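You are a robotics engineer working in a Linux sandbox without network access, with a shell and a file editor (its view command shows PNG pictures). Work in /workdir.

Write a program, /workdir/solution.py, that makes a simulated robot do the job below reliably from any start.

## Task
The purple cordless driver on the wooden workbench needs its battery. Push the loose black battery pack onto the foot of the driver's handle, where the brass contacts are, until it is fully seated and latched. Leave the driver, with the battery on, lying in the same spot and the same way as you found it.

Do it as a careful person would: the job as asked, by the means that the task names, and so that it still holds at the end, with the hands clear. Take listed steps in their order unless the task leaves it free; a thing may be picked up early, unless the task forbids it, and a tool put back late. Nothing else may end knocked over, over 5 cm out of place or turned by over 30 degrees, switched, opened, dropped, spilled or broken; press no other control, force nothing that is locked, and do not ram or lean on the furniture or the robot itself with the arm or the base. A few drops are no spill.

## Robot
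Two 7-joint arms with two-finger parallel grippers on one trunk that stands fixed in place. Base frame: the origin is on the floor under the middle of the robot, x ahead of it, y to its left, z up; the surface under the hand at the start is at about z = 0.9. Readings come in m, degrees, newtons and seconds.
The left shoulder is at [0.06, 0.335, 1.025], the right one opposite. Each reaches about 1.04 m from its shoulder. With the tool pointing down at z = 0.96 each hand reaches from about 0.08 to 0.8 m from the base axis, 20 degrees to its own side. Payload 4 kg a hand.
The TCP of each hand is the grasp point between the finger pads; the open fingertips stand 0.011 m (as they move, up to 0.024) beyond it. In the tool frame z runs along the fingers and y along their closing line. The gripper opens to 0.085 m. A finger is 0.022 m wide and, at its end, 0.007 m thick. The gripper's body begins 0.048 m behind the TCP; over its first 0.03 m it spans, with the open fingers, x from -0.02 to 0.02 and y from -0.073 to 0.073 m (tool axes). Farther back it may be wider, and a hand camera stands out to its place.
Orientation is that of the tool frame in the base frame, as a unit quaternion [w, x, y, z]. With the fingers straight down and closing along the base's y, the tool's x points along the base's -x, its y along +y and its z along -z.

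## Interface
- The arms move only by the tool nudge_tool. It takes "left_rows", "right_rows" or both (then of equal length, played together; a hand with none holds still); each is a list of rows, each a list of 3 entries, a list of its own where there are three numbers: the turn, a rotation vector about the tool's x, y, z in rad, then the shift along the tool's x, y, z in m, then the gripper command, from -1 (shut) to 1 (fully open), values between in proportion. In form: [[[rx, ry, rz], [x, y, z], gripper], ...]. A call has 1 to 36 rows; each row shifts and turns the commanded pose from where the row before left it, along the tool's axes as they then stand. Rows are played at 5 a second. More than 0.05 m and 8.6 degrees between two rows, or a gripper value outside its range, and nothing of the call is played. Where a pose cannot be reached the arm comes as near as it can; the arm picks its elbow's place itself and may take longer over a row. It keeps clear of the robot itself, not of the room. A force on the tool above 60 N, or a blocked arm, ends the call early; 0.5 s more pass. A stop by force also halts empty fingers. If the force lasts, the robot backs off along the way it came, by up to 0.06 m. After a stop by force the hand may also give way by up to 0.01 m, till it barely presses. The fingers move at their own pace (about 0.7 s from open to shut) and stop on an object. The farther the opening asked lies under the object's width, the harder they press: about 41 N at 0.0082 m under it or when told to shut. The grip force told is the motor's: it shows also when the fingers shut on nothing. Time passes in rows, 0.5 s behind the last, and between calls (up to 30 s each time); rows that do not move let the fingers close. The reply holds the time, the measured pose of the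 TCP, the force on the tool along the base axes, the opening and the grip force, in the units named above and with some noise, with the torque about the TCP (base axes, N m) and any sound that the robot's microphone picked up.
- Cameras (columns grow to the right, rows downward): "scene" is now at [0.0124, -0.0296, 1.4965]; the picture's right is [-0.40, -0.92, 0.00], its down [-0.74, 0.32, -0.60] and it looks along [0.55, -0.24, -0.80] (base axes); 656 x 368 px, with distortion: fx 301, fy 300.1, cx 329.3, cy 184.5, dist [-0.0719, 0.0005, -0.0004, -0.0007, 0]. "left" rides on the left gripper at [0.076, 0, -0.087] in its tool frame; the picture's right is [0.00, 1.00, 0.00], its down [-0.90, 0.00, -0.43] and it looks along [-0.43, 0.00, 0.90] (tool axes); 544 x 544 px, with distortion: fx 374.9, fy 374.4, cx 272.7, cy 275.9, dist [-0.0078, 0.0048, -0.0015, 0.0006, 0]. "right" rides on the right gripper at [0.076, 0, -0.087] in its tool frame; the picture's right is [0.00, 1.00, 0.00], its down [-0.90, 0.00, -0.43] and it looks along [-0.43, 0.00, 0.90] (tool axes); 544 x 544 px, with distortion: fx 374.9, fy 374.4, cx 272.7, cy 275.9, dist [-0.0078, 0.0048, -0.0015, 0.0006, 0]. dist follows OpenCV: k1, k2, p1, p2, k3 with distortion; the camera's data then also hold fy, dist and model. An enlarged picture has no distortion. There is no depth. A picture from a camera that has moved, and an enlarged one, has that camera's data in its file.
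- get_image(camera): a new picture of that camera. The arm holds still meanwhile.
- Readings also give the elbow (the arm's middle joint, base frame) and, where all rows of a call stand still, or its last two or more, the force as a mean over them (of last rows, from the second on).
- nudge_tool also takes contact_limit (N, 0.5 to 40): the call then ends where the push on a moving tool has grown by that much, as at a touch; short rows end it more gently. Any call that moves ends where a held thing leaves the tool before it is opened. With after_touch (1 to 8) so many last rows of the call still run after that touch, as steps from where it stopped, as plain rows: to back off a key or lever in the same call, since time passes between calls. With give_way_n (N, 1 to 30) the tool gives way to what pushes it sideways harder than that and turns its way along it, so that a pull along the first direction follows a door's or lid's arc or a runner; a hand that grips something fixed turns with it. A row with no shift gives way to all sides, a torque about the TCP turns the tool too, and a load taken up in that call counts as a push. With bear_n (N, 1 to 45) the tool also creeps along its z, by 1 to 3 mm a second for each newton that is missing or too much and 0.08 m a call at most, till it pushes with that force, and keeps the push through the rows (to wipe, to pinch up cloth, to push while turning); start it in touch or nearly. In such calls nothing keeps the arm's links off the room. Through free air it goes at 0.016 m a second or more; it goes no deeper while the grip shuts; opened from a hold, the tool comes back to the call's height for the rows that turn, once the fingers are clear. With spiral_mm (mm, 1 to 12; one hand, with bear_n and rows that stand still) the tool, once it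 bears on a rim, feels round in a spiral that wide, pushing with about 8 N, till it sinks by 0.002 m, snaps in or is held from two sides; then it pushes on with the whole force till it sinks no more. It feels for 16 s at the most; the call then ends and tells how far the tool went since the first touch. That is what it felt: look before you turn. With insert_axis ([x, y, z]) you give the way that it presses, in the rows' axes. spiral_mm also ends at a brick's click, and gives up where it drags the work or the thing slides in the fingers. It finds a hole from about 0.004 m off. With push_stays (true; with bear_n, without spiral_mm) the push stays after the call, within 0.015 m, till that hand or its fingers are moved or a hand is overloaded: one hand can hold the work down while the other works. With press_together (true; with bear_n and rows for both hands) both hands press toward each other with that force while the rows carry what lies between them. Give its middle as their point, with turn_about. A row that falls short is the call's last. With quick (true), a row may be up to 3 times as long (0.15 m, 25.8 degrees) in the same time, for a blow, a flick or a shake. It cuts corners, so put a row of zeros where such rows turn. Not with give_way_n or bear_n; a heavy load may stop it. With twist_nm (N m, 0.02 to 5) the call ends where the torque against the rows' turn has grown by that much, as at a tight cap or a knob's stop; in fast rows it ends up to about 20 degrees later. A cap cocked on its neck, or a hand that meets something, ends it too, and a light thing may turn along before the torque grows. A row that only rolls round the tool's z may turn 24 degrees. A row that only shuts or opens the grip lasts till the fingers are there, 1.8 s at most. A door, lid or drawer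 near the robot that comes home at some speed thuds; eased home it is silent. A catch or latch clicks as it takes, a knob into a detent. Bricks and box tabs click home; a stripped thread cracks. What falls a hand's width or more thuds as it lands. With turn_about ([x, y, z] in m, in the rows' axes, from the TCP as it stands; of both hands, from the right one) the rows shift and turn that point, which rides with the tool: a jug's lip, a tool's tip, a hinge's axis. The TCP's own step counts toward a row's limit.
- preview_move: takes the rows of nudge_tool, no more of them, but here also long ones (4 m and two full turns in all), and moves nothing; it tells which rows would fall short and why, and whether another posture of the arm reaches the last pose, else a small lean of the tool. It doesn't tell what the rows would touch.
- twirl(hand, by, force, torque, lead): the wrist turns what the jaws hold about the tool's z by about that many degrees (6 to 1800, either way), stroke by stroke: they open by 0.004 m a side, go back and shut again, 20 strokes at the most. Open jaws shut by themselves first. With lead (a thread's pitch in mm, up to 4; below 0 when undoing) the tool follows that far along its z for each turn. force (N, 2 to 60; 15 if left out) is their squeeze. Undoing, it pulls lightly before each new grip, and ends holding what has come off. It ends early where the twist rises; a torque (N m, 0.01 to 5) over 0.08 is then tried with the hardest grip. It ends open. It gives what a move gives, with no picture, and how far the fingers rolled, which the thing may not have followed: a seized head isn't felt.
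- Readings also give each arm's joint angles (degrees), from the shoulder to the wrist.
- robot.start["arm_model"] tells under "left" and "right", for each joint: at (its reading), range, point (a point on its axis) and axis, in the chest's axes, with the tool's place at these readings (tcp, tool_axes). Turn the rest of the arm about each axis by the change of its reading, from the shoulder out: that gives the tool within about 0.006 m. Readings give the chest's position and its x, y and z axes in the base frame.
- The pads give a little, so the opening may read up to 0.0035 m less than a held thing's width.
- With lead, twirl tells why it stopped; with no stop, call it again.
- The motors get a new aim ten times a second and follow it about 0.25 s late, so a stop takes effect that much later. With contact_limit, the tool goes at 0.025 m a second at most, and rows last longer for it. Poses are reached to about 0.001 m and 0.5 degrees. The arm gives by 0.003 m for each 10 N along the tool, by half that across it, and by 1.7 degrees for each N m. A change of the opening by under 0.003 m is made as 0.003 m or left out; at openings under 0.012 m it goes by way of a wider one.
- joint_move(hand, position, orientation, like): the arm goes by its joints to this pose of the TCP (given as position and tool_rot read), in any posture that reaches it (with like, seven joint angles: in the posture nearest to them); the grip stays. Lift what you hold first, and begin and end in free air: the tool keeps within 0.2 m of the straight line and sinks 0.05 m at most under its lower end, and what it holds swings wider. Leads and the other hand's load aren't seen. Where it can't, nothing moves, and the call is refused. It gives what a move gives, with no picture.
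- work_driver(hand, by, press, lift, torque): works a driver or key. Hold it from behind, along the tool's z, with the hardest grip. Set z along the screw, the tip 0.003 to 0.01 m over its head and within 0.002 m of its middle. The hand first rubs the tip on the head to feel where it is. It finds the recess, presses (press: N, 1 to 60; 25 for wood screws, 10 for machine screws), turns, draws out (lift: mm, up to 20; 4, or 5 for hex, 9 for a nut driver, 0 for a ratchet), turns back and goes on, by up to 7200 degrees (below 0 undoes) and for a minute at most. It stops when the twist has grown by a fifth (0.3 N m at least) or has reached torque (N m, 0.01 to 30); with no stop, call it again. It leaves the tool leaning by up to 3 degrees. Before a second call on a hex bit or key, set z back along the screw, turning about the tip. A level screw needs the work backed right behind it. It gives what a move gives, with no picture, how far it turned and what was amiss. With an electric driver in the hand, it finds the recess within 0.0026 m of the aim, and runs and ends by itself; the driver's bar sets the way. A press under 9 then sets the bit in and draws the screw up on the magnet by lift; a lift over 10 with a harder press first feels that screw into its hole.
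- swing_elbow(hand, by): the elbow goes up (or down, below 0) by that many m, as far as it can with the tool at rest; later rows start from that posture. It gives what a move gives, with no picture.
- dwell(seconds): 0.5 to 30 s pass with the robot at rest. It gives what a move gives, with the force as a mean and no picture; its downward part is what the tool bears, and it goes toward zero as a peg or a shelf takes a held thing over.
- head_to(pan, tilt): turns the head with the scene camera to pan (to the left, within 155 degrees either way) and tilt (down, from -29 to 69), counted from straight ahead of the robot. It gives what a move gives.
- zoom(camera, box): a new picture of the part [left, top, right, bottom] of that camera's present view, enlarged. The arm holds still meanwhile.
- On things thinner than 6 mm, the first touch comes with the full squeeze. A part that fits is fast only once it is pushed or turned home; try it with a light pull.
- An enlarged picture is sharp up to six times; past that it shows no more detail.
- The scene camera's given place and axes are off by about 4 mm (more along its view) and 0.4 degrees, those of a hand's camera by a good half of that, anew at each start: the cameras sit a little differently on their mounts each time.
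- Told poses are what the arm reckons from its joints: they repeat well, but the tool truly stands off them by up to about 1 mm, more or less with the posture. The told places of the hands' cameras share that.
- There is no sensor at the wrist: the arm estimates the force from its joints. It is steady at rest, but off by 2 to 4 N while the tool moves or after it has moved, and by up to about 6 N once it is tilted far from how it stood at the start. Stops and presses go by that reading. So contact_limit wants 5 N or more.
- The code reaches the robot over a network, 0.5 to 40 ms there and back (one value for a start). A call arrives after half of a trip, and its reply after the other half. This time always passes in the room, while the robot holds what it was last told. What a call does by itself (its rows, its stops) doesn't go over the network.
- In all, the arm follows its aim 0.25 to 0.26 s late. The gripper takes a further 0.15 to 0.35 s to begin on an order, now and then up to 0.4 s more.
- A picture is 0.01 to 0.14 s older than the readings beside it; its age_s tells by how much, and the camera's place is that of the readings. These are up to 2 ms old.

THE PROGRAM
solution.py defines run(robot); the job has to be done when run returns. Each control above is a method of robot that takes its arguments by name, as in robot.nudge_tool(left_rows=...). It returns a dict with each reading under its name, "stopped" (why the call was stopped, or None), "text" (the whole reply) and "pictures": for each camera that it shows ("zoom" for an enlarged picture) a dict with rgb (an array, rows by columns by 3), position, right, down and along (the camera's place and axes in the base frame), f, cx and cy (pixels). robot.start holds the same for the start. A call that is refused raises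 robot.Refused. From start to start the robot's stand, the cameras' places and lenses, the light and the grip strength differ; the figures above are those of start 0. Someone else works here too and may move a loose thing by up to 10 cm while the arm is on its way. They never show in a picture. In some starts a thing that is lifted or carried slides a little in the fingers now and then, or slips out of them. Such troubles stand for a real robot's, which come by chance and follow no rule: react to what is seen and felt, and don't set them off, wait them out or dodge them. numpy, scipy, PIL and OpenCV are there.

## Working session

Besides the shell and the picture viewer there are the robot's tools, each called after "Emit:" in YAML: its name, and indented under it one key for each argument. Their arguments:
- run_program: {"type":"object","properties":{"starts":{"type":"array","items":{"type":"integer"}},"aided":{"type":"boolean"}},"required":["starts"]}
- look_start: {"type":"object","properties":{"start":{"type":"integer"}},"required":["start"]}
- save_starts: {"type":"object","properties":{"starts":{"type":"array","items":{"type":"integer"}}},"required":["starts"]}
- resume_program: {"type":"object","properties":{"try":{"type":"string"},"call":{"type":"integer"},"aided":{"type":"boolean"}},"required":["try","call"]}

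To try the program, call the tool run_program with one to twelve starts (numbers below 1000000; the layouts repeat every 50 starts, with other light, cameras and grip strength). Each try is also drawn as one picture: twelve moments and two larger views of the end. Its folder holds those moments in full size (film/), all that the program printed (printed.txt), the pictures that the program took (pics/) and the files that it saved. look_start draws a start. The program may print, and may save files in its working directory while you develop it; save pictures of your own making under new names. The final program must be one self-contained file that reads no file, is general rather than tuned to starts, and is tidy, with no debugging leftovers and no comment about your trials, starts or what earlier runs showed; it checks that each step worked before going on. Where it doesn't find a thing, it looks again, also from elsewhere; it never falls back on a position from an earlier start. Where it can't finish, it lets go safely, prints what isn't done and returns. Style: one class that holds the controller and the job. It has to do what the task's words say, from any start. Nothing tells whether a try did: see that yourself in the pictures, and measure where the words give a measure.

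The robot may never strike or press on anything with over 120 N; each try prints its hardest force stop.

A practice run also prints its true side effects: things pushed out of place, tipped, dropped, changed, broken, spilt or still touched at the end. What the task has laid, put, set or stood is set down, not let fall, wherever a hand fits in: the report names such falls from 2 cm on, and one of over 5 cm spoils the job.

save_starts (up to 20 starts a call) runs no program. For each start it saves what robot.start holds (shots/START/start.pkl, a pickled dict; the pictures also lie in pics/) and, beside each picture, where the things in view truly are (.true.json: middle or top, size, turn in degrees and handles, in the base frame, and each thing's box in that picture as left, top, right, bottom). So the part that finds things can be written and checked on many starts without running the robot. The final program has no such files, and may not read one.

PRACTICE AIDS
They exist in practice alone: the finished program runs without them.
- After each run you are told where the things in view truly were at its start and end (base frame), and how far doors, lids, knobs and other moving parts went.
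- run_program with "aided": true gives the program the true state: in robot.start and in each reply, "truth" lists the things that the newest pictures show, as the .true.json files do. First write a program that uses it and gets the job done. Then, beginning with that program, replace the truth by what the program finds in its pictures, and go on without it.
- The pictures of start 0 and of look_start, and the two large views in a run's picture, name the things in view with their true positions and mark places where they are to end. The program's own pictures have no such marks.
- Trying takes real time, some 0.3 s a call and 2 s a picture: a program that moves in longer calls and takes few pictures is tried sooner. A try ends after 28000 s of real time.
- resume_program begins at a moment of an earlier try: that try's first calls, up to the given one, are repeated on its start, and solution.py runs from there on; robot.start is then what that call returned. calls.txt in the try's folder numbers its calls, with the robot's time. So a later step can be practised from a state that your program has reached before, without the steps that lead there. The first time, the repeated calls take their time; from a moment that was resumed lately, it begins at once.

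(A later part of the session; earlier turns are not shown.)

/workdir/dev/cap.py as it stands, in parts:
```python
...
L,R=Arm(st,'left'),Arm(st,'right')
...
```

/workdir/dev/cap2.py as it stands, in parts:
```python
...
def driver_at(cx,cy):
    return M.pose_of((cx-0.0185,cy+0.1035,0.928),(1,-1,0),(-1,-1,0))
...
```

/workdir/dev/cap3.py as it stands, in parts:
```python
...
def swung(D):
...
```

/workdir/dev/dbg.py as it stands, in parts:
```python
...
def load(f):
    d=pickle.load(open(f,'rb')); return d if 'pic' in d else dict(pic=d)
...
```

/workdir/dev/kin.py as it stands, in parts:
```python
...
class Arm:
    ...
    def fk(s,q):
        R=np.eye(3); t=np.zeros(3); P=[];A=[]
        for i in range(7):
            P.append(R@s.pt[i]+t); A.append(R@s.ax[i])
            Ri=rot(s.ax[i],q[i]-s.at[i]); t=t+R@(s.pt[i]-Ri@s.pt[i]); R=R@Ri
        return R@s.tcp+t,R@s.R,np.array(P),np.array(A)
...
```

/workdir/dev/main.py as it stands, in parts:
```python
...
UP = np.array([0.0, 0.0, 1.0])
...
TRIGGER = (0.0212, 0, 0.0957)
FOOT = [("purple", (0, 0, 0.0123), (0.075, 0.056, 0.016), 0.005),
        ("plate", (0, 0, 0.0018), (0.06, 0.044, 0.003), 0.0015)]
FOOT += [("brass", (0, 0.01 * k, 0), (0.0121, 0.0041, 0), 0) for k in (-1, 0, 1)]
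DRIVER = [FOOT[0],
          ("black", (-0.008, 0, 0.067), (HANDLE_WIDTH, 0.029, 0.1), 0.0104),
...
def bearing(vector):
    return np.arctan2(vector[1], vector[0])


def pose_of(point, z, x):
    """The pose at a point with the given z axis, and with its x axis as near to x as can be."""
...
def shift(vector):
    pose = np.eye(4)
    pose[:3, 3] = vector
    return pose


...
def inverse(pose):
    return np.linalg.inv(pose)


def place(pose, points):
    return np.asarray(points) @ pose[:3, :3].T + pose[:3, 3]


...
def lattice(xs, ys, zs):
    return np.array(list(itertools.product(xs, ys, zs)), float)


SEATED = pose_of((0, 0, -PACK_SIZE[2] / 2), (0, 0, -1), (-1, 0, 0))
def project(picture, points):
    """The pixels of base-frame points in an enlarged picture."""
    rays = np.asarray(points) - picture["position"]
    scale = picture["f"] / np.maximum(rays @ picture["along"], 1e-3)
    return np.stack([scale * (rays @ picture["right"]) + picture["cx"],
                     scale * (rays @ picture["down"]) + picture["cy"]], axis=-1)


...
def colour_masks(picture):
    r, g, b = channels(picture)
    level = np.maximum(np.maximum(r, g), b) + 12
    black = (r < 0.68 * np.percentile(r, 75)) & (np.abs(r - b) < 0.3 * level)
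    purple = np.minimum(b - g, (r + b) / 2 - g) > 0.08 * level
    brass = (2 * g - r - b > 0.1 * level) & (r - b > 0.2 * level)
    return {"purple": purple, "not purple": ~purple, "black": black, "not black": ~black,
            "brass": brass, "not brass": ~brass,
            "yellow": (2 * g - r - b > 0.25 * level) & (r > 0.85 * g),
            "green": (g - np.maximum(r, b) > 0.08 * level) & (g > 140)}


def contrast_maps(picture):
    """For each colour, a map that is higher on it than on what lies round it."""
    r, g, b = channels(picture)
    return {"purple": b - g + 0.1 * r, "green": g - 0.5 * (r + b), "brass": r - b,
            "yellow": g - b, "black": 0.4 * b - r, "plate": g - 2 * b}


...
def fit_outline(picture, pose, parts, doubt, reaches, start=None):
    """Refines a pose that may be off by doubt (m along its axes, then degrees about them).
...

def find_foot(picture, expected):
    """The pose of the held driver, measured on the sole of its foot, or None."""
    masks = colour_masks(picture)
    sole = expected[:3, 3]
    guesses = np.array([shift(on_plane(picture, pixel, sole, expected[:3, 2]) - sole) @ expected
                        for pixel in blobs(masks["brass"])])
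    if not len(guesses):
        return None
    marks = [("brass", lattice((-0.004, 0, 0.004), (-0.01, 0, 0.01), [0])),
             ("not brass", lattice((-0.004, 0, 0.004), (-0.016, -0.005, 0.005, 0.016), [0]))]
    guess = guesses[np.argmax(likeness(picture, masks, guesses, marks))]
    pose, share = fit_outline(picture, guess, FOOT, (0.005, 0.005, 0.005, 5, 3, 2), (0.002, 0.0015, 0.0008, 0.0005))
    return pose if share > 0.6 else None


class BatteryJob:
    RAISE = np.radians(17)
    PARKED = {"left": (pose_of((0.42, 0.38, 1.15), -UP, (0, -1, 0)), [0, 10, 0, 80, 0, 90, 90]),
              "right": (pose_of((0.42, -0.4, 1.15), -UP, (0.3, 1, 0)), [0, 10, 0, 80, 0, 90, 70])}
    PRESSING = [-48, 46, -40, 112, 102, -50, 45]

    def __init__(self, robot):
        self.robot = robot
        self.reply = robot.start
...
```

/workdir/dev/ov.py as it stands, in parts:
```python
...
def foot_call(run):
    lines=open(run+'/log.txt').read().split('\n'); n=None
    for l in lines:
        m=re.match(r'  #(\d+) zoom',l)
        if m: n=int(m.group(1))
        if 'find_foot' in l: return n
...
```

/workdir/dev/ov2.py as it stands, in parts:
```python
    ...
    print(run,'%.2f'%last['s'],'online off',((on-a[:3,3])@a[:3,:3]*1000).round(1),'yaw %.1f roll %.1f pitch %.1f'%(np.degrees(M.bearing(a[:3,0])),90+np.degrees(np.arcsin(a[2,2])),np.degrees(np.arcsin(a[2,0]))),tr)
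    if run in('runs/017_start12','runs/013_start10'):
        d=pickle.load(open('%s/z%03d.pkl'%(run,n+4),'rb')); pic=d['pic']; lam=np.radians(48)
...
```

```bash
cd /workdir && cat dev/ov.py && cat dev/cap3.py && cat dev/cap2.py | head -30 && cat runs/017_start12/log.txt | cut -c1-220 | head -120
```

```text
import sys,pickle,glob,re; sys.path.insert(0,'dev')
import numpy as np, cv2, main as M
from scipy.spatial.transform import Rotation
np.set_printoptions(precision=4,suppress=True,linewidth=170)
def tool(last,h):
    w,x,y,z=last[h+'_tool_rot']; return M.shift(last[h+'_position'])@M.turn(Rotation.from_quat([x,y,z,w]).as_rotvec())
def draw(pic,pose,parts,k=2,im=None,col=(0,0,255)):
    if im is None: im=cv2.resize(pic['rgb'][...,::-1].copy(),None,fx=k,fy=k,interpolation=cv2.INTER_CUBIC)
    pts=M.outline(parts,M.place(M.inverse(pose),pic['position']))[0]
    for p in M.project(pic,M.place(pose,pts)): cv2.circle(im,(int(round((p[0]+.5)*k*8-4)),int(round((p[1]+.5)*k*8-4))),10,col,-1,cv2.LINE_AA,3)
    return im
def foot_call(run):
    lines=open(run+'/log.txt').read().split('\n'); n=None
    for l in lines:
        m=re.match(r'  #(\d+) zoom',l)
        if m: n=int(m.group(1))
        if 'find_foot' in l: return n
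lean=np.radians(27); GR=M.pose_of((-0.008,-0.003,0.057),(0,np.cos(lean),np.sin(lean)),(0,0,1))
if __name__=='__main__':
    ims=[]
    for run in sys.argv[1:]:
        d=pickle.load(open('%s/z%03d.pkl'%(run,foot_call(run)),'rb')); pic=d['pic']
        exp=tool(d['last'],'left')@M.inverse(GR)
        a=M.find_foot(pic,exp)
        b,sh=M.fit_outline(pic,a,M.FOOT,(0.005,0.005,0.005,6,5,3),(0.002,0.001,0.0005,0.0005))
        o,r=M.between(a,b); print(run,a[:3,3],'refit',o*1000,np.degrees(r),sh, [(t['name'],t['centre'],t['yaw'],t['tilt']) for t in d['truth'] if 'cordless' in t['name']])
        ims.append(draw(pic,a,M.FOOT,1.4))
    cv2.imwrite('pics/a.png',np.hstack(ims))
import sys; sys.path.insert(0,'dev')
from cap2 import *
lam=np.radians(48)
G=M.pose_of((-0.018,0,0.009),(np.sin(lam),0,-np.cos(lam)),UP)
def swung(D):
    g=M.pose_of(GRIP,(0,np.cos(np.radians(27)),np.sin(np.radians(27))),(0,0,1))
    def line(T): return M.place(T,(0,0,-0.3095))-L.pt[1]
    def within(T):
        while np.linalg.norm(line(T))>0.717: T=M.shift(-0.002*unit(line(T)*[1,1,0]))@T
        return T
    r=within(D@M.turn((-np.radians(17),0,0),M.HEAD_AXIS)@g); s=r
    for _ in range(3):
        s=within(M.turn(UP*(M.bearing(line(s))+np.radians(46)-M.bearing(D[:3,2])),r[:3,3])@r)
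    return s@M.inverse(g)
if __name__=='__main__':
  for c in ((0.592,-0.08),(0.663,-0.08),(0.663,-0.15),(0.592,-0.15)):
    D=driver_at(*c); D2=swung(D); ax=D2[:3,2]; at=D2[:3,3]
    T=D2@M.SEATED@G
    print(c,'push az %.0f'%np.degrees(M.bearing(ax)),D2[:3,3])
    print('  cap',[(phi,'%.0f(j%d)'%cap(R,swivel_ik(R,T,phi,[0,30,-20,120,-60,-70,90]),-ax,at,0.4),'%.0f(j%d)'%cap(R,swivel_ik(R,T,phi,[0,30,-20,120,-60,-70,90]),-ax,at,0.4,0)) for phi in (-20,-30,-40,-50,-60,-75)])
    P0=M.pose_of((c[0]+0.221,c[1]+0.185,0.921+0.072),UP,(1,1,0))
    q0=swivel_ik(R,P0@G,-5,[21,65,-4,26,-20,45,31])
    if q0 is None: q0=np.radians([21,65,-4,26,-20,45,31])
    Tm=M.shift(0.03*UP)@D2@M.shift((0.16,0,-0.015))@M.SEATED@G
    for seed in ([-35,57,-48,115,60,-42,90],[-35,57,-48,115,-120,42,-90]):
        q1=swivel_ik(R,Tm,-40,seed)
        path=np.array([R.fk(q0+t*(q1-q0))[0] for t in np.linspace(0,1,7)])
        print('  ',np.degrees(q1).round(0),path.round(2).tolist())
import sys; sys.path.insert(0,'dev')
from cap import *
UP=M.UP
def swivel_ik(a,T,phi,seed):
    """IK with the elbow swivelled by phi (deg, + = toward +y side) from the top."""
    S=a.pt[1]; W=M.place(T,(0,0,-0.3095)); d=np.linalg.norm(W-S); n=(W-S)/d
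    l1,l2=0.4208,0.3143
    if d>l1+l2: return None
    x=(l1*l1-l2*l2+d*d)/(2*d); r=np.sqrt(l1*l1-x*x)
    u=unit(UP-n*n[2]); v=np.cross(u,n)
    E=S+x*n+r*(np.cos(np.radians(phi))*u+np.sin(np.radians(phi))*v)
    def res(q):
        p,Rm,P,A=a.fk(q)
        return np.r_[p-T[:3,3],0.3*Rot.from_matrix(T[:3,:3]@Rm.T).as_rotvec(),0.05*(P[3]-E)]
    s=least_squares(res,np.radians(seed))
    return s.x if np.linalg.norm(s.fun[:6])<1e-3 else None
def driver_at(cx,cy):
    return M.pose_of((cx-0.0185,cy+0.1035,0.928),(1,-1,0),(-1,-1,0))
GRIP=np.array([-0.008,-0.003,0.057])
if __name__=='__main__':
  for c in ((0.592,-0.08),(0.663,-0.08),(0.663,-0.15),(0.592,-0.15)):
    D=driver_at(*c)
    for psi in (0,40,50,60,70):
        Lg=np.radians(25)
        g=M.pose_of(GRIP,(0,np.cos(Lg),np.sin(Lg)),(0,0,1))
        D2=M.turn(UP*np.radians(psi),M.place(D,GRIP))@D@M.turn((-np.radians(14),0,0),M.HEAD_AXIS)
        k=0
        while np.linalg.norm(M.place(D2@g,(0,0,-0.3095))-L.pt[1])>0.715:
            D2=M.shift(0.002*unit((L.pt[1]-D2[:3,3])*[1,1,0]))@D2; k+=2
        ax=D2[:3,2]; at=D2[:3,3]
#1 2.9 l [0.42, 0.3805, 1.15] g85.2 F[-1, -1, 0] q[-2, 7, 8, 80, -1, 93, 99]  
#2 9.6 r [0.4203, -0.3997, 1.1502] g85.2 F[1, 0, -1] q[-12, 7, -1, 80, 0, 93, 84]  
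  #6 zoom scene [('cor', [0.663, -0.15, 0.928], -135.0, 90)]
      fit 0.73 [-3.8  2.4  2.9] [-0.1  2.6 -0. ]
    find_driver (array([ 0.6408, -0.04  ,  0.9256]), -134.6)
  #10 zoom scene [('cor', [0.663, -0.15, 0.928], -135.0, 90)]
      fit 0.94 [ 2.8 -4.6 -2.3] [ 0.  -0.  -3.6]
    find_pack (array([0.8828, 0.041 , 0.9187]), 44.4)
#11 18.6 r [0.8037, -0.0367, 1.0383] g85.2 F[2, -1, -1] q[9, 45, -9, 57, -23, 40, 43]  
  #13 zoom right [('cor', [0.663, -0.15, 0.928], -135.0, 90), ('bat', [0.884, 0.035, 0.921], 45.0, 0)]
      fit 0.94 [ 0.3  0.5 -1.2] [-0.  -0.   1.1]
    find_pack (array([0.8849, 0.0374, 0.9198]), 45.1)
#14 23.2 r [0.837, -0.0111, 0.9769] g85.2 F[1, 0, 1] q[11, 54, -10, 50, -23, 39, 44]  
  #16 zoom right [('cor', [0.663, -0.15, 0.928], -135.0, 90), ('bat', [0.884, 0.035, 0.921], 45.0, 0)]
      fit 0.94 [ 0.   0.5 -0.7] [ 0. -0.  1.]
    find_pack (array([0.8847, 0.037 , 0.9203]), 45.0)
#17 25.0 r [0.8359, -0.0114, 0.977] g85.2 F[0, -1, 1] q[11, 54, -9, 51, -23, 38, 44]  
#18 28.5 r [0.8709, 0.0239, 0.9273] g85.2 F[1, -3, 2] q[15, 64, -7, 37, -22, 40, 41]  
#19 30.5 r [0.8709, 0.0234, 0.9277] g61.5 F[2, -2, 1] q[15, 64, -7, 37, -22, 40, 41]  
  #21 zoom right [('cor', [0.663, -0.15, 0.928], -135.0, 90), ('bat', [0.884, 0.035, 0.921], 45.0, 0)]
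      fit 0.82 [1.1 0.2 1.2] [-0.2  0.1  0.1]
    find_held_pack (array([0.8842, 0.0365, 0.9213]), 45.1)
    SLID [-0.7  0.3  1.2] [-0.2  0.1  0.1]
#22 33.7 r [0.8713, 0.0224, 0.999] g61.5 F[1, -1, -5] q[16, 62, -5, 28, -20, 51, 35]  
#23 38.4 r [0.5297, -0.2247, 1.0155] g61.5 F[2, 1, -2] q[-46, 16, -45, 118, -50, 29, 90]  
  #25 zoom right [('cor', [0.663, -0.15, 0.928], -135.0, 90), ('bat', [0.543, -0.212, 1.01], 45.0, 0)]
      fit 0.82 [1.  0.1 0.3] [-0.   0.2  0. ]
    find_held_pack (array([ 0.5432, -0.2116,  1.0098]), 45.4)
    SLID [ 0.1 -0.4  0.3] [-0.   0.2  0. ]
#26 40.8 l [0.4202, 0.3801, 1.15] g70.4 F[0, 1, 0] q[-2, 7, 8, 80, -1, 93, 99]  
#27 44.5 l [0.6442, -0.0339, 1.0628] g70.4 F[0, 0, 0] q[29, 35, 0, 60, -8, 59, 19]  
  #29 zoom left [('cor', [0.663, -0.15, 0.928], -135.0, 90), ('bat', [0.543, -0.212, 1.01], 45.0, 0)]
      fit 0.79 [-4.2  7.7  2.8] [-0.1  3.1 -0. ]
    find_driver (array([ 0.6424, -0.0484,  0.9203]), -135.1)
#30 49.6 l [0.6645, -0.0621, 0.9837] g70.4 F[1, 1, 1] q[30, 42, 0, 62, -8, 50, 19]  
  #32 zoom left [('cor', [0.663, -0.15, 0.928], -135.0, 90), ('bat', [0.543, -0.212, 1.01], 45.0, 0)]
      fit 0.69 [-4.4  6.9  2.3] [-0.1  3.  -0. ]
    find_driver (array([ 0.6421, -0.0482,  0.9211]), -135.0)
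#33 51.4 l [0.6649, -0.0617, 0.9848] g70.4 F[0, 1, 1] q[30, 42, 0, 62, -8, 50, 19]  
#34 54.8 l [0.6864, -0.0839, 0.9226] g70.4 F[0, 0, 3] q[30, 49, -1, 60, -8, 46, 19]  
#35 56.6 l [0.6869, -0.083, 0.925] g39.9 F[0, 0, 4] q[31, 49, 0, 60, -8, 46, 19]  
#36 58.2 l [0.6674, -0.0727, 0.9443] g39.9 F[0, 1, -9] q[34, 60, 4, 26, -5, 84, 13]  
#37 62.1 l [0.6554, -0.0632, 0.9445] g39.9 F[0, 0, -7] q[40, 60, 15, 29, -6, 86, -42]  
#39 71.8 r [0.5888, -0.2441, 1.0103] g61.2 F[2, -2, -3] q[-52, 45, -40, 116, 96, -49, 50]  
#40 72.8 r [0.5852, -0.2229, 0.9705] g61.2 F[2, -2, -2] q[-49, 51, -40, 119, 89, -46, 62]  
  #42 zoom right [('cor', [0.695, -0.126, 0.941], -81.0, 79), ('bat', [0.588, -0.205, 0.968], 99.0, 73)]
      fit 0.69 [ 1.1 -0.4 -0.4] [-0.4  0.4 -0.1]
    find_held_pack (array([ 0.5885, -0.2037,  0.9694]), 98.6)
    SLID [-0.2 -0.1 -0.4] [-0.4  0.4 -0.1]
  #44 zoom right [('cor', [0.695, -0.126, 0.941], -81.0, 79), ('bat', [0.588, -0.205, 0.968], 99.0, 73)]
      fit 0.08 [0. 0. 0.] [-0.  0.  0.]
      fit 0.72 [ 1.9 -0.4  0. ] [ 6.4 -3.2  0.3]
    find_foot (array([ 0.6029, -0.0813,  0.9588]), -77.8)
#45 76.8 r [0.5663, -0.1066, 0.9665] g61.2 F[2, -2, -2] q[-36, 56, -42, 125, 66, -49, 89]  
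  #47 zoom right [('cor', [0.695, -0.126, 0.941], -81.0, 79), ('bat', [0.568, -0.09, 0.965], 103.0, 78)]
      fit 0.75 [ 2.4 -0.2  0.1] [ 0.2 -0.5 -0.1]
    find_held_pack (array([ 0.5683, -0.0882,  0.9662]), 102.5)
    SLID [ 0.5 -0.2  0.1] [ 0.2 -0.5 -0.1]
#48 78.8 r [0.5779, -0.105, 0.9647] g61.2 F[1, 0, -2] q[-35, 57, -42, 123, 66, -48, 89]  
#50 80.6 r [0.5772, -0.1052, 0.9635] g61.2 F[0, 4, -1] q[-35, 58, -42, 123, 66, -49, 89]  
#52 82.3 r [0.5775, -0.1054, 0.9634] g61.2 F[1, 3, -2] q[-35, 58, -42, 123, 66, -49, 89]  
#54 84.1 r [0.5776, -0.1061, 0.9637] g61.2 F[0, 5, -2] q[-35, 57, -42, 123, 66, -48, 88]  
#56 85.8 l [0.6571, -0.0635, 0.9444] g39.9 F[4, -4, -9] q r [0.5796, -0.1052, 0.9631] g61.2 F[-3, 4, -1] q  
#57 86.5 l [0.6572, -0.0623, 0.9437] g39.9 F[7, -3, -10] q r [0.5814, -0.1044, 0.9631] g61.2 F[-6, 3, 0] q  
#58 87.2 l [0.6578, -0.0614, 0.9439] g39.9 F[9, -2, -11] q r [0.5823, -0.1035, 0.9631] g61.2 F[-7, 2, 2] q  
#59 88.0 l [0.6587, -0.0606, 0.9432] g39.9 F[12, -1, -10] q r [0.5836, -0.1029, 0.9624] g61.2 F[-10, 1, 1] q  
#60 88.7 l [0.6594, -0.0595, 0.9432] g39.9 F[14, -2, -11] q r [0.5844, -0.102, 0.9623] g61.2 F[-13, 0, 2] q  
#61 89.4 l [0.6599, -0.0577, 0.9434] g39.9 F[16, -1, -13] q r [0.5853, -0.1006, 0.9623] g61.2 F[-17, -2, 3] q  
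#62 90.1 l [0.661, -0.0574, 0.9432] g39.9 F[17, 0, -12] q r [0.5869, -0.1004, 0.9623] g61.2 F[-19, -2, 4] q  
#63 90.9 l [0.6614, -0.0561, 0.9433] g39.9 F[21, 0, -14] q r [0.5882, -0.0995, 0.9617] g61.2 F[-22, -3, 6] q  ['heard: snap']
#64 92.2 l [0.6564, -0.0651, 0.9441] g39.9 F[0, -2, -11] q r [0.5819, -0.1064, 0.9633] g61.2 F[2, 4, 0] q  
PRESS True force [20.0, 23.7]
#65 93.7 r [0.583, -0.1068, 0.9647] g73.6 F[1, -2, 5] q[-35, 56, -42, 123, 64, -48, 89]  
#66 95.5 r [0.533, -0.1842, 0.9745] g74.0 F[4, 0, 3] q[-49, 54, -40, 128, 81, -51, 81]  
#67 96.8 r [0.5057, -0.2251, 1.0807] g74.0 F[2, -2, 0] q[-62, 34, -46, 127, 95, -57, 54]  
#68 100.5 l [0.6674, -0.0729, 0.9426] g39.9 F[-2, 2, -10] q[33, 59, 2, 30, -4, 81, 13]  
#69 103.0 l [0.6855, -0.0833, 0.9264] g39.9 F[-2, 1, 0] q[30, 49, -1, 60, -7, 46, 18]  
#70 104.8 l [0.685, -0.0834, 0.9271] g65.6 F[1, 2, 1] q[31, 49, -1, 59, -7, 46, 18]  
#71 106.7 l [0.6413, -0.0392, 1.0477] g65.6 F[0, 1, -1] q[28, 35, -2, 63, -6, 56, 18]  
```

```bash
cd /workdir && cat > dev/ov3.py <<'EOF'
import sys; sys.path.insert(0,'dev')
from ov import *
ims=[]
for run in sys.argv[1:]:
    n=foot_call(run)
    d=pickle.load(open('%s/z%03d.pkl'%(run,n),'rb')); pic=d['pic']
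    m=M.colour_masks(pic)['brass']
    im=pic['rgb'][...,::-1].copy(); im2=im.copy(); im2[m]=(0,0,255)
    ims.append(np.vstack([cv2.resize(im,(400,400)),cv2.resize(im2,(400,400))]))
cv2.imwrite('pics/a.png',np.hstack(ims))
EOF
python dev/ov3.py runs/013_start10 runs/013_start11 runs/013_start2 runs/017_start8 && echo ok
```

```text
ok
```

View /workdir/pics/a.png

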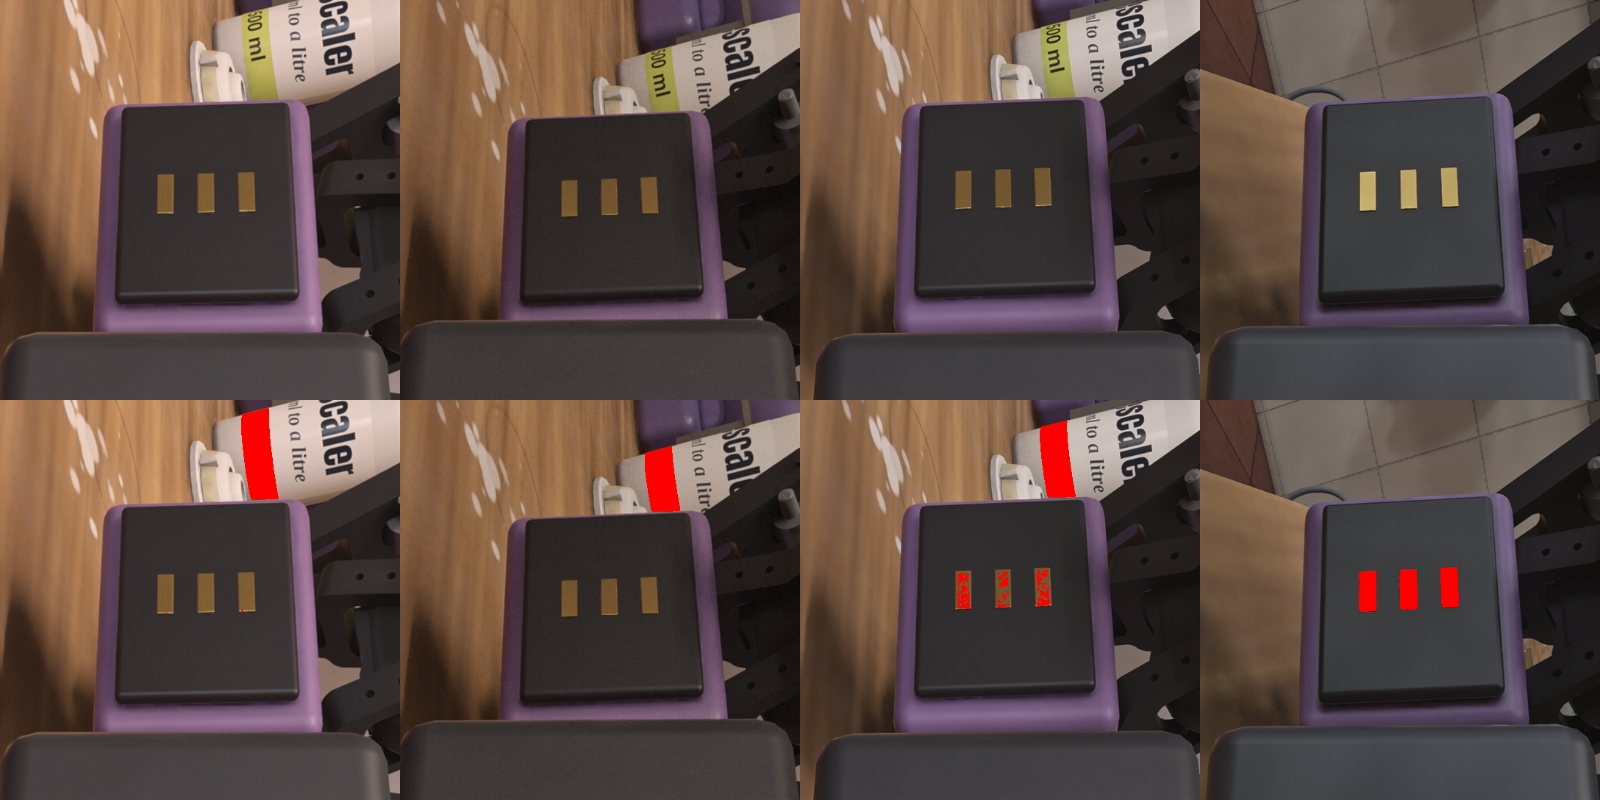

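View /workdir/runs/017_start12/film.png

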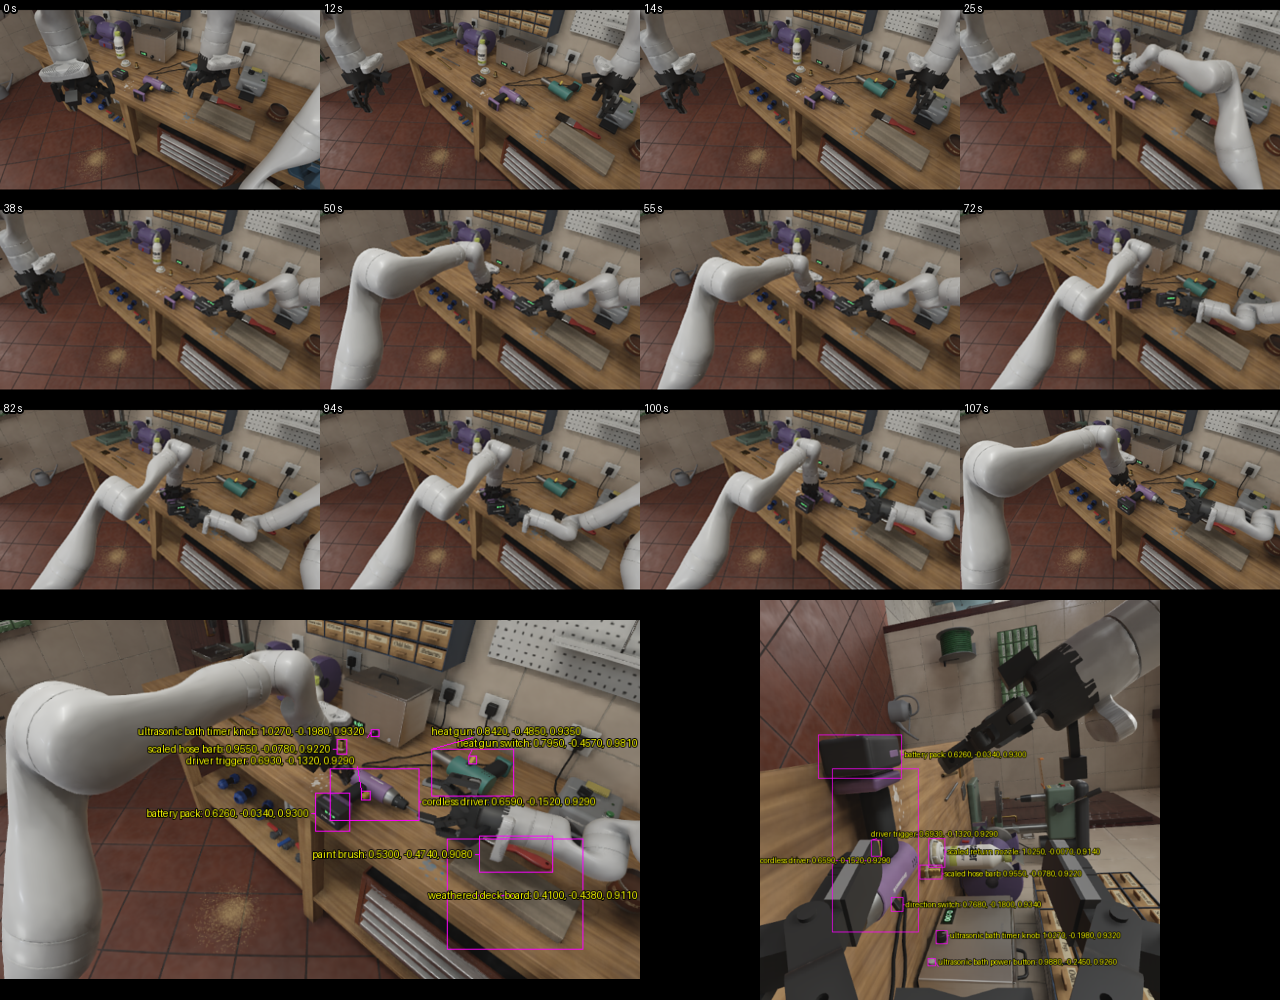

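```bash
cd /workdir && cat dev/cap.py | head -20 && cat > dev/cap5.py <<'EOF'
import sys; sys.path.insert(0,'dev')
from cap3 import *
def vise_gap(q,c):
    p,Rm,P,A=R.fk(q); V=np.array([c[0]-0.603,c[1]-0.48,1.0])
    s=np.linspace(0,1,30)[:,None]; pts=P[1]+s*(P[3]-P[1])
    loc=(pts-V)@np.array([[.707,-.707,0],[.707,.707,0],[0,0,1]])
    return np.linalg.norm(np.maximum(np.c_[abs(loc[:,0])-0.09,abs(loc[:,1])-0.11,loc[:,2]-0.06],0),axis=1).min()-0.046
corners=M.lattice((-0.045,0.045),(-0.03,0.03),(-0.021,0.021))
hand=np.vstack([M.lattice((-0.02,0.02),(-0.073,0.073),(-0.048,-0.078)),[[0.11,0.03,-0.09],[0.11,-0.03,-0.09]]])
def T_of(q):
    p,Rm,_,_=R.fk(q); T=np.eye(4); T[:3,:3]=Rm; T[:3,3]=p; return T
def nearest(T,like):
    like=np.radians(like)
    def res(q):
        p,Rm,P,A=R.fk(q); return np.r_[p-T[:3,3],0.3*Rot.from_matrix(T[:3,:3]@Rm.T).as_rotvec(),0.001*(q-like)]
    s=least_squares(res,like); return s.x if np.linalg.norm(s.fun[:6])<1e-3 else None
def path(q0,q1,c):
    Ts=[T_of(q0+t*(q1-q0)) for t in np.linspace(0,1,21)]; p=np.array([T[:3,3] for T in Ts])
    line=p[0]+np.linspace(0,1,21)[:,None]*(p[-1]-p[0])
    return 'dev %.3f sink %.3f packz %.3f handz %.3f vise %.3f umin %.3f'%(np.linalg.norm(p-line,axis=1).max(),min(p[0,2],p[-1,2])-p[:,2].min(),min(M.place(T@M.inverse(G),corners)[:,2].min() for T in Ts),min(M.place(T,hand)[:,2].min() for T in Ts),min(vise_gap(q0+t*(q1-q0),c) for t in np.linspace(0,1,11)),((p[:,0]-p[:,1])-(c[0]-c[1]-0.123)).min()*.707+0.042)
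if __name__=='__main__':
  for qa in ([0,45,-10,85,0,-30,20],[-10,45,-10,90,10,-30,20],[-10,42,-15,95,0,-35,30],[-5,50,-10,75,0,-15,20]):
    qa=np.radians(qa); TA=T_of(qa); print('A',np.degrees(qa),TA[:3,3],TA[:3,2],TA[:3,0])
    for c in ((0.592,-0.08),(0.663,-0.08),(0.663,-0.15),(0.592,-0.15)):
        D=driver_at(*c); D2=swung(D)
        P0=M.pose_of((c[0]+0.221,c[1]+0.185,0.921+0.072),UP,(1,1,0))
        q0=nearest(P0@G,[16,62,-5,28,-20,51,35])
        if q0 is None: q0=np.radians([21,65,-4,26,-20,45,31])
        W=M.shift(0.06*UP)@D2@M.shift((0.19,0,-0.015))@M.SEATED@G
        qw=nearest(W,[-48,40,-35,112,102,-50,45])
        print('  ',path(q0,qa,c),'|',path(qa,qw,c),np.degrees(qw).round(0),W[:3,3])
EOF
python dev/cap5.py
```

```text
import sys; sys.path.insert(0,'dev')
from kin import *
import main as M
np.set_printoptions(precision=2,suppress=True,linewidth=170)
st=pickle.load(open('shots/0/start.pkl','rb'))
L,R=Arm(st,'left'),Arm(st,'right')
def torques(a,q,F,at):
    p,Rm,P,A=a.fk(q)
    return np.array([A[i]@np.cross(at-P[i],F) for i in range(7)])
def grav(a,q,extra=0):
    p,Rm,P,A=a.fk(q); w=P[5]; z=Rm[:,2]
    t=np.zeros(7)
    pts=[(P[1]+0.5*(P[3]-P[1]),2.33,1),(P[3]+0.55*(w-P[3]),1.6,3),(w+0.142*z,2.18,5),(p,extra,5)]
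    for c,m,j in pts:
        for i in range(j+1): t[i]+=A[i]@np.cross(c-P[i],[0,0,-9.81*m])
    return t
LIM=np.array([39,39,39,39,9,9,9.])
def cap(a,q,F,at,extra=0,g=1):
    u=torques(a,q,F,at); g0=g*grav(a,q,extra)
    c=(LIM-np.sign(u)*g0)/np.maximum(abs(u),1e-6)
A [  0.  45. -10.  85.   0. -30.  20.] [ 0.9  -0.23  1.07] [ 0.98  0.14 -0.16] [0.13 0.24 0.96]
   dev 0.048 sink 0.000 packz 0.970 handz 1.011 vise 0.073 umin 0.154 | dev 0.073 sink 0.000 packz 1.005 handz 0.978 vise 0.067 umin 0.228 [-52.  40. -37. 114. 103. -57.  43.] [ 0.57 -0.25  1.04]
   dev 0.069 sink 0.000 packz 0.971 handz 1.013 vise 0.038 umin 0.154 | dev 0.070 sink 0.000 packz 1.005 handz 0.978 vise 0.023 umin 0.229 [-43.  47. -34.  97. 109. -59.  31.] [ 0.64 -0.24  1.04]
   dev 0.056 sink 0.001 packz 0.967 handz 1.008 vise 0.108 umin 0.154 | dev 0.077 sink 0.000 packz 1.005 handz 0.978 vise 0.074 umin 0.178 [-53.  43. -34. 107. 107. -60.  37.] [ 0.59 -0.29  1.04]
   dev 0.044 sink 0.002 packz 0.967 handz 1.007 vise 0.129 umin 0.154 | dev 0.089 sink 0.000 packz 1.005 handz 0.978 vise 0.111 umin 0.211 [-60.  39. -34. 115. 105. -62.  43.] [ 0.55 -0.31  1.04]
A [-10.  45. -10.  90.  10. -30.  20.] [ 0.88 -0.34  1.03] [ 0.97  0.07 -0.24] [0.2  0.36 0.91]
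   dev 0.069 sink 0.009 packz 0.955 handz 0.987 vise 0.072 umin 0.154 | dev 0.057 sink 0.000 packz 0.983 handz 0.978 vise 0.067 umin 0.228 [-52.  40. -37. 114. 103. -57.  43.] [ 0.57 -0.25  1.04]
   dev 0.095 sink 0.010 packz 0.955 handz 0.986 vise 0.038 umin 0.154 | dev 0.061 sink 0.000 packz 0.983 handz 0.978 vise 0.023 umin 0.229 [-43.  47. -34.  97. 109. -59.  31.] [ 0.64 -0.24  1.04]
   dev 0.077 sink 0.014 packz 0.950 handz 0.982 vise 0.107 umin 0.154 | dev 0.062 sink 0.000 packz 0.983 handz 0.978 vise 0.074 umin 0.178 [-53.  43. -34. 107. 107. -60.  37.] [ 0.59 -0.29  1.04]
   dev 0.060 sink 0.013 packz 0.952 handz 0.984 vise 0.129 umin 0.154 | dev 0.068 sink 0.000 packz 0.983 handz 0.978 vise 0.111 umin 0.211 [-60.  39. -34. 115. 105. -62.  43.] [ 0.55 -0.31  1.04]
A [-10.  42. -15.  95.   0. -35.  30.] [ 0.86 -0.32  1.06] [ 0.98  0.05 -0.19] [0.16 0.35 0.92]
   dev 0.063 sink 0.002 packz 0.965 handz 1.001 vise 0.072 umin 0.154 | dev 0.061 sink 0.000 packz 1.005 handz 0.978 vise 0.067 umin 0.228 [-52.  40. -37. 114. 103. -57.  43.] [ 0.57 -0.25  1.04]
   dev 0.089 sink 0.001 packz 0.966 handz 1.002 vise 0.038 umin 0.154 | dev 0.072 sink 0.000 packz 1.005 handz 0.978 vise 0.023 umin 0.229 [-43.  47. -34.  97. 109. -59.  31.] [ 0.64 -0.24  1.04]
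   dev 0.071 sink 0.005 packz 0.962 handz 0.997 vise 0.107 umin 0.154 | dev 0.069 sink 0.000 packz 1.005 handz 0.978 vise 0.074 umin 0.178 [-53.  43. -34. 107. 107. -60.  37.] [ 0.59 -0.29  1.04]
   dev 0.054 sink 0.005 packz 0.962 handz 0.998 vise 0.129 umin 0.154 | dev 0.072 sink 0.000 packz 1.005 handz 0.978 vise 0.111 umin 0.211 [-60.  39. -34. 115. 105. -62.  43.] [ 0.55 -0.31  1.04]
A [ -5.  50. -10.  75.   0. -15.  20.] [ 0.93 -0.31  1.02] [ 0.94  0.07 -0.33] [0.31 0.23 0.92]
   dev 0.041 sink 0.007 packz 0.959 handz 0.995 vise 0.073 umin 0.154 | dev 0.098 sink 0.000 packz 0.974 handz 0.978 vise 0.067 umin 0.228 [-52.  40. -37. 114. 103. -57.  43.] [ 0.57 -0.25  1.04]
   dev 0.060 sink 0.007 packz 0.959 handz 0.995 vise 0.038 umin 0.154 | dev 0.092 sink 0.000 packz 0.974 handz 0.978 vise 0.023 umin 0.229 [-43.  47. -34.  97. 109. -59.  31.] [ 0.64 -0.24  1.04]
   dev 0.045 sink 0.011 packz 0.955 handz 0.992 vise 0.108 umin 0.154 | dev 0.102 sink 0.000 packz 0.974 handz 0.978 vise 0.074 umin 0.178 [-53.  43. -34. 107. 107. -60.  37.] [ 0.59 -0.29  1.04]
   dev 0.034 sink 0.009 packz 0.957 handz 0.993 vise 0.129 umin 0.154 | dev 0.115 sink 0.000 packz 0.974 handz 0.978 vise 0.111 umin 0.211 [-60.  39. -34. 115. 105. -62.  43.] [ 0.55 -0.31  1.04]
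```

```bash
cd /workdir && cat > dev/cap6.py <<'EOF'
import sys; sys.path.insert(0,'dev')
from cap5 import *
def umax(q0,q1,c):
    return max((M.place(T_of(q0+t*(q1-q0))@M.inverse(G),corners)@[.707,-.707,0]).max() for t in np.linspace(0,1,21))-(c[0]-c[1])*.707
for pos,pitch in (((0.68,-0.16,1.03),42),((0.68,-0.16,1.03),30),((0.68,-0.16,1.03),15),((0.62,-0.17,1.03),20)):
  az=M.bearing(np.subtract(pos,(0.06,-0.335,0)))+np.radians(5); p=np.radians(pitch)
  TB=M.pose_of(pos,(np.cos(az)*np.cos(p),np.sin(az)*np.cos(p),-np.sin(p)),UP)
  qb=nearest(TB,[5,25,-10,110,0,-10,10]); print(pos,pitch,np.degrees(qb).round(0))
  for c in ((0.592,-0.08),(0.663,-0.08),(0.663,-0.15),(0.592,-0.15)):
        D=driver_at(*c); D2=swung(D)
        P0=M.pose_of((c[0]+0.221,c[1]+0.185,0.921+0.072),UP,(1,1,0))
        q0=nearest(P0@G,[16,62,-5,28,-20,51,35])
        if q0 is None: q0=np.radians([21,65,-4,26,-20,45,31])
        W=M.shift(0.06*UP)@D2@M.shift((0.19,0,-0.015))@M.SEATED@G
        qw=nearest(W,[-48,35,-30,112,102,-50,45])
        print('  ',path(q0,qb,c)[:35],'umax %.2f'%umax(q0,qb,c),'|',path(qb,qw,c),'umax %.2f'%umax(qb,qw,c),np.degrees(qw).round(0))
EOF
python dev/cap6.py; python - <<'EOF'
import json,glob
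seen={}
for f in glob.glob('/workdir/shots/0/pics/*.true.json')+glob.glob('/workdir/shots/5/pics/*.true.json'):
    d=json.load(open(f)); d=d if isinstance(d,list) else d.get('things',d)
    for t in d: seen[t['name']]=t
for n,t in seen.items(): print(n,{k:v for k,v in t.items() if k in('centre','top','size','yaw')})
EOF
```

```text
(0.68, -0.16, 1.03) 42 [  1.  23. -15. 102.  -2.   8.  10.]
   dev 0.031 sink 0.000 packz 0.972 ha umax 0.17 | dev 0.125 sink 0.000 packz 0.994 handz 0.978 vise 0.069 umin 0.228 umax 0.28 [-50.  39. -33. 114. 101. -59.  43.]
   dev 0.058 sink 0.000 packz 0.972 ha umax 0.15 | dev 0.128 sink 0.000 packz 1.000 handz 0.978 vise 0.025 umin 0.198 umax 0.24 [-42.  46. -31.  97. 107. -60.  32.]
   dev 0.035 sink 0.000 packz 0.972 ha umax 0.10 | dev 0.133 sink 0.000 packz 0.999 handz 0.978 vise 0.077 umin 0.148 umax 0.20 [-51.  42. -31. 107. 106. -62.  38.]
   dev 0.017 sink 0.000 packz 0.972 ha umax 0.12 | dev 0.141 sink 0.000 packz 0.996 handz 0.978 vise 0.113 umin 0.198 umax 0.26 [-58.  38. -31. 115. 104. -64.  43.]
(0.68, -0.16, 1.03) 30 [ -3.  24. -19. 114.   5. -16.   5.]
   dev 0.052 sink 0.000 packz 0.972 ha umax 0.19 | dev 0.076 sink 0.000 packz 0.995 handz 0.978 vise 0.069 umin 0.228 umax 0.22 [-50.  39. -33. 114. 101. -59.  43.]
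   dev 0.083 sink 0.000 packz 0.972 ha umax 0.18 | dev 0.089 sink 0.000 packz 0.995 handz 0.978 vise 0.025 umin 0.198 umax 0.18 [-42.  46. -31.  97. 107. -60.  32.]
   dev 0.058 sink 0.000 packz 0.972 ha umax 0.13 | dev 0.088 sink 0.000 packz 0.995 handz 0.978 vise 0.077 umin 0.148 umax 0.15 [-51.  42. -31. 107. 106. -62.  38.]
   dev 0.038 sink 0.001 packz 0.971 ha umax 0.14 | dev 0.091 sink 0.000 packz 0.995 handz 0.978 vise 0.113 umin 0.198 umax 0.20 [-58.  38. -31. 115. 104. -64.  43.]
(0.68, -0.16, 1.03) 15 [ -1.  31. -15. 124.   8. -48.   4.]
   dev 0.081 sink 0.016 packz 0.951 ha umax 0.21 | dev 0.051 sink 0.000 packz 0.991 handz 0.978 vise 0.069 umin 0.228 umax 0.17 [-50.  39. -33. 114. 101. -59.  43.]
   dev 0.112 sink 0.015 packz 0.952 ha umax 0.21 | dev 0.075 sink 0.000 packz 0.991 handz 0.978 vise 0.025 umin 0.198 umax 0.14 [-42.  46. -31.  97. 107. -60.  32.]
   dev 0.091 sink 0.020 packz 0.946 ha umax 0.16 | dev 0.065 sink 0.000 packz 0.991 handz 0.978 vise 0.077 umin 0.148 umax 0.10 [-51.  42. -31. 107. 106. -62.  38.]
   dev 0.071 sink 0.020 packz 0.947 ha umax 0.17 | dev 0.060 sink 0.000 packz 0.991 handz 0.978 vise 0.113 umin 0.198 umax 0.15 [-58.  38. -31. 115. 104. -64.  43.]
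(0.62, -0.17, 1.03) 20 [ -2.  22. -16. 132.   9. -43.   2.]
   dev 0.082 sink 0.008 packz 0.960 ha umax 0.19 | dev 0.055 sink 0.000 packz 0.992 handz 0.978 vise 0.069 umin 0.212 umax 0.15 [-50.  39. -33. 114. 101. -59.  43.]
   dev 0.114 sink 0.005 packz 0.964 ha umax 0.19 | dev 0.081 sink 0.000 packz 0.992 handz 0.978 vise 0.025 umin 0.162 umax 0.14 [-42.  46. -31.  97. 107. -60.  32.]
   dev 0.090 sink 0.011 packz 0.958 ha umax 0.14 | dev 0.071 sink 0.000 packz 0.992 handz 0.978 vise 0.077 umin 0.113 umax 0.09 [-51.  42. -31. 107. 106. -62.  38.]
   dev 0.069 sink 0.012 packz 0.956 ha umax 0.15 | dev 0.064 sink 0.000 packz 0.992 handz 0.978 vise 0.113 umin 0.163 umax 0.14 [-58.  38. -31. 115. 104. -64.  43.]
cordless driver {'centre': [0.592, -0.08, 0.928], 'size': [0.225, 0.056, 0.171], 'yaw': -135.0}
weathered deck board {'centre': [0.339, -0.368, 0.911], 'size': [0.26, 0.12, 0.022], 'yaw': -137.0}
paint brush {'centre': [0.46, -0.403, 0.908], 'size': [0.22, 0.051, 0.017], 'yaw': 49.0}
driver trigger {'centre': [0.626, -0.059, 0.928]}
direction switch {'centre': [0.701, -0.107, 0.934]}
battery pack {'centre': [0.813, 0.106, 0.921], 'size': [0.09, 0.06, 0.042], 'yaw': 45.0}
```

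```bash
cd /workdir && cp dev/main.py dev/main_v1.py && python - <<'EOF'
s=open('dev/main.py').read()
def rep(a,b):
    global s
    assert s.count(a)==1,(s.count(a),a); s=s.replace(a,b)
rep('''    brass = (2 * g - r - b > 0.1 * level) & (r - b > 0.2 * level)
''','')
rep('''            "brass": brass, "not brass": ~brass,
''','')
a=s.index('def find_foot'); b=s.index('class BatteryJob')
s=s[:a]+'''def find_foot(picture, expected):
    """The pose of the held driver, measured on the sole of its foot, or None."""
    steps = np.arange(-80, 81) * 0.0005
    u, v = project(picture, place(expected, lattice(steps, steps, [0]))).T
    sole = map_coordinates(contrast_maps(picture)["brass"], [v, u], order=1, mode="nearest").reshape(len(steps), -1)
    x, y = np.meshgrid(steps[56:-56], steps[44:-44], indexing="ij")
    stripes = sum((np.abs(x - centre[0]) < size[0] / 2) & (np.abs(y - centre[1]) < size[1] / 2)
                  for _, centre, size, _ in CONTACTS)
    match = cv2.matchTemplate(sole, stripes.astype(np.float32), cv2.TM_CCOEFF_NORMED)
    i, j = np.unravel_index(np.argmax(match), match.shape)
    guess = expected @ shift((steps[i] - x[0, 0], steps[j] - y[0, 0], 0))
    pose, share = fit_outline(picture, guess, FOOT, (0.005, 0.005, 0.005, 5, 3, 2), (0.002, 0.0015, 0.0008, 0.0005))
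    return pose if share > 0.6 else None


'''+s[b:]
rep('''FOOT = [("purple", (0, 0, 0.0123), (0.075, 0.056, 0.016), 0.005),
        ("plate", (0, 0, 0.0018), (0.06, 0.044, 0.003), 0.0015)]
FOOT += [("brass", (0, 0.01 * k, 0), (0.0121, 0.0041, 0), 0) for k in (-1, 0, 1)]
''','''CONTACTS = [("brass", (0, 0.01 * k, 0), (0.0121, 0.0041, 0), 0) for k in (-1, 0, 1)]
FOOT = [("purple", (0, 0, 0.0123), (0.075, 0.056, 0.016), 0.005),
        ("plate", (0, 0, 0.0018), (0.06, 0.044, 0.003), 0.0015)] + CONTACTS
''')
open('dev/main.py','w').write(s)
t=open('dev/ov2.py').read()
t=t[:t.index("    if run in('runs/017_start12'")]
open('dev/ov2.py','w').write(t)
EOF
python dev/ov2.py
```

```text
runs/012_start1 0.86 online off [-0.  0. -0.] yaw -134.0 roll 75.1 pitch -0.1 [(-135.0, 75)]
runs/013_start10 0.86 online off [ 0.9 -0.  -0.1] yaw -135.2 roll 77.1 pitch 0.2 [(-135.0, 77)]
runs/013_start11 0.85 online off [ 1.2 -0.  -0.1] yaw -134.8 roll 76.6 pitch 0.0 [(-135.0, 76)]
runs/013_start2 0.82 online off [0. 0. 0.] yaw -135.3 roll 77.3 pitch 0.2 [(-135.0, 77)]
runs/013_start4 0.82 online off [ 0. -0. -0.] yaw -134.8 roll 76.5 pitch -0.3 [(-135.0, 76)]
runs/013_start5 0.84 online off [ 0. -0. -0.] yaw -135.0 roll 76.4 pitch -0.0 [(-135.0, 76)]
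runs/013_start6 0.81 online off [-2.3 -0.   0.1] yaw -134.5 roll 76.8 pitch -0.1 [(-135.0, 77)]
runs/013_start7 0.81 online off [-0. -0. -0.] yaw -134.6 roll 77.6 pitch -0.3 [(-135.0, 77)]
runs/013_start9 0.85 online off [ 0. -0.  0.] yaw -134.6 roll 76.8 pitch -0.1 [(-135.0, 77)]
runs/014_start10 0.91 online off [-0.  -0.1  0. ] yaw -78.9 roll 75.0 pitch -0.4 [(-79.0, 75)]
runs/014_start3 0.91 online off [-0. -0.  0.] yaw -84.1 roll 75.7 pitch -0.2 [(-84.0, 75)]
runs/017_start12 0.88 online off [ 2.2 -0.  -0.2] yaw -80.4 roll 79.4 pitch -0.3 [(-81.0, 79)]
runs/017_start8 0.89 online off [ 2.  -0.  -0.2] yaw -84.3 roll 75.1 pitch 0.1 [(-85.0, 75)]
```

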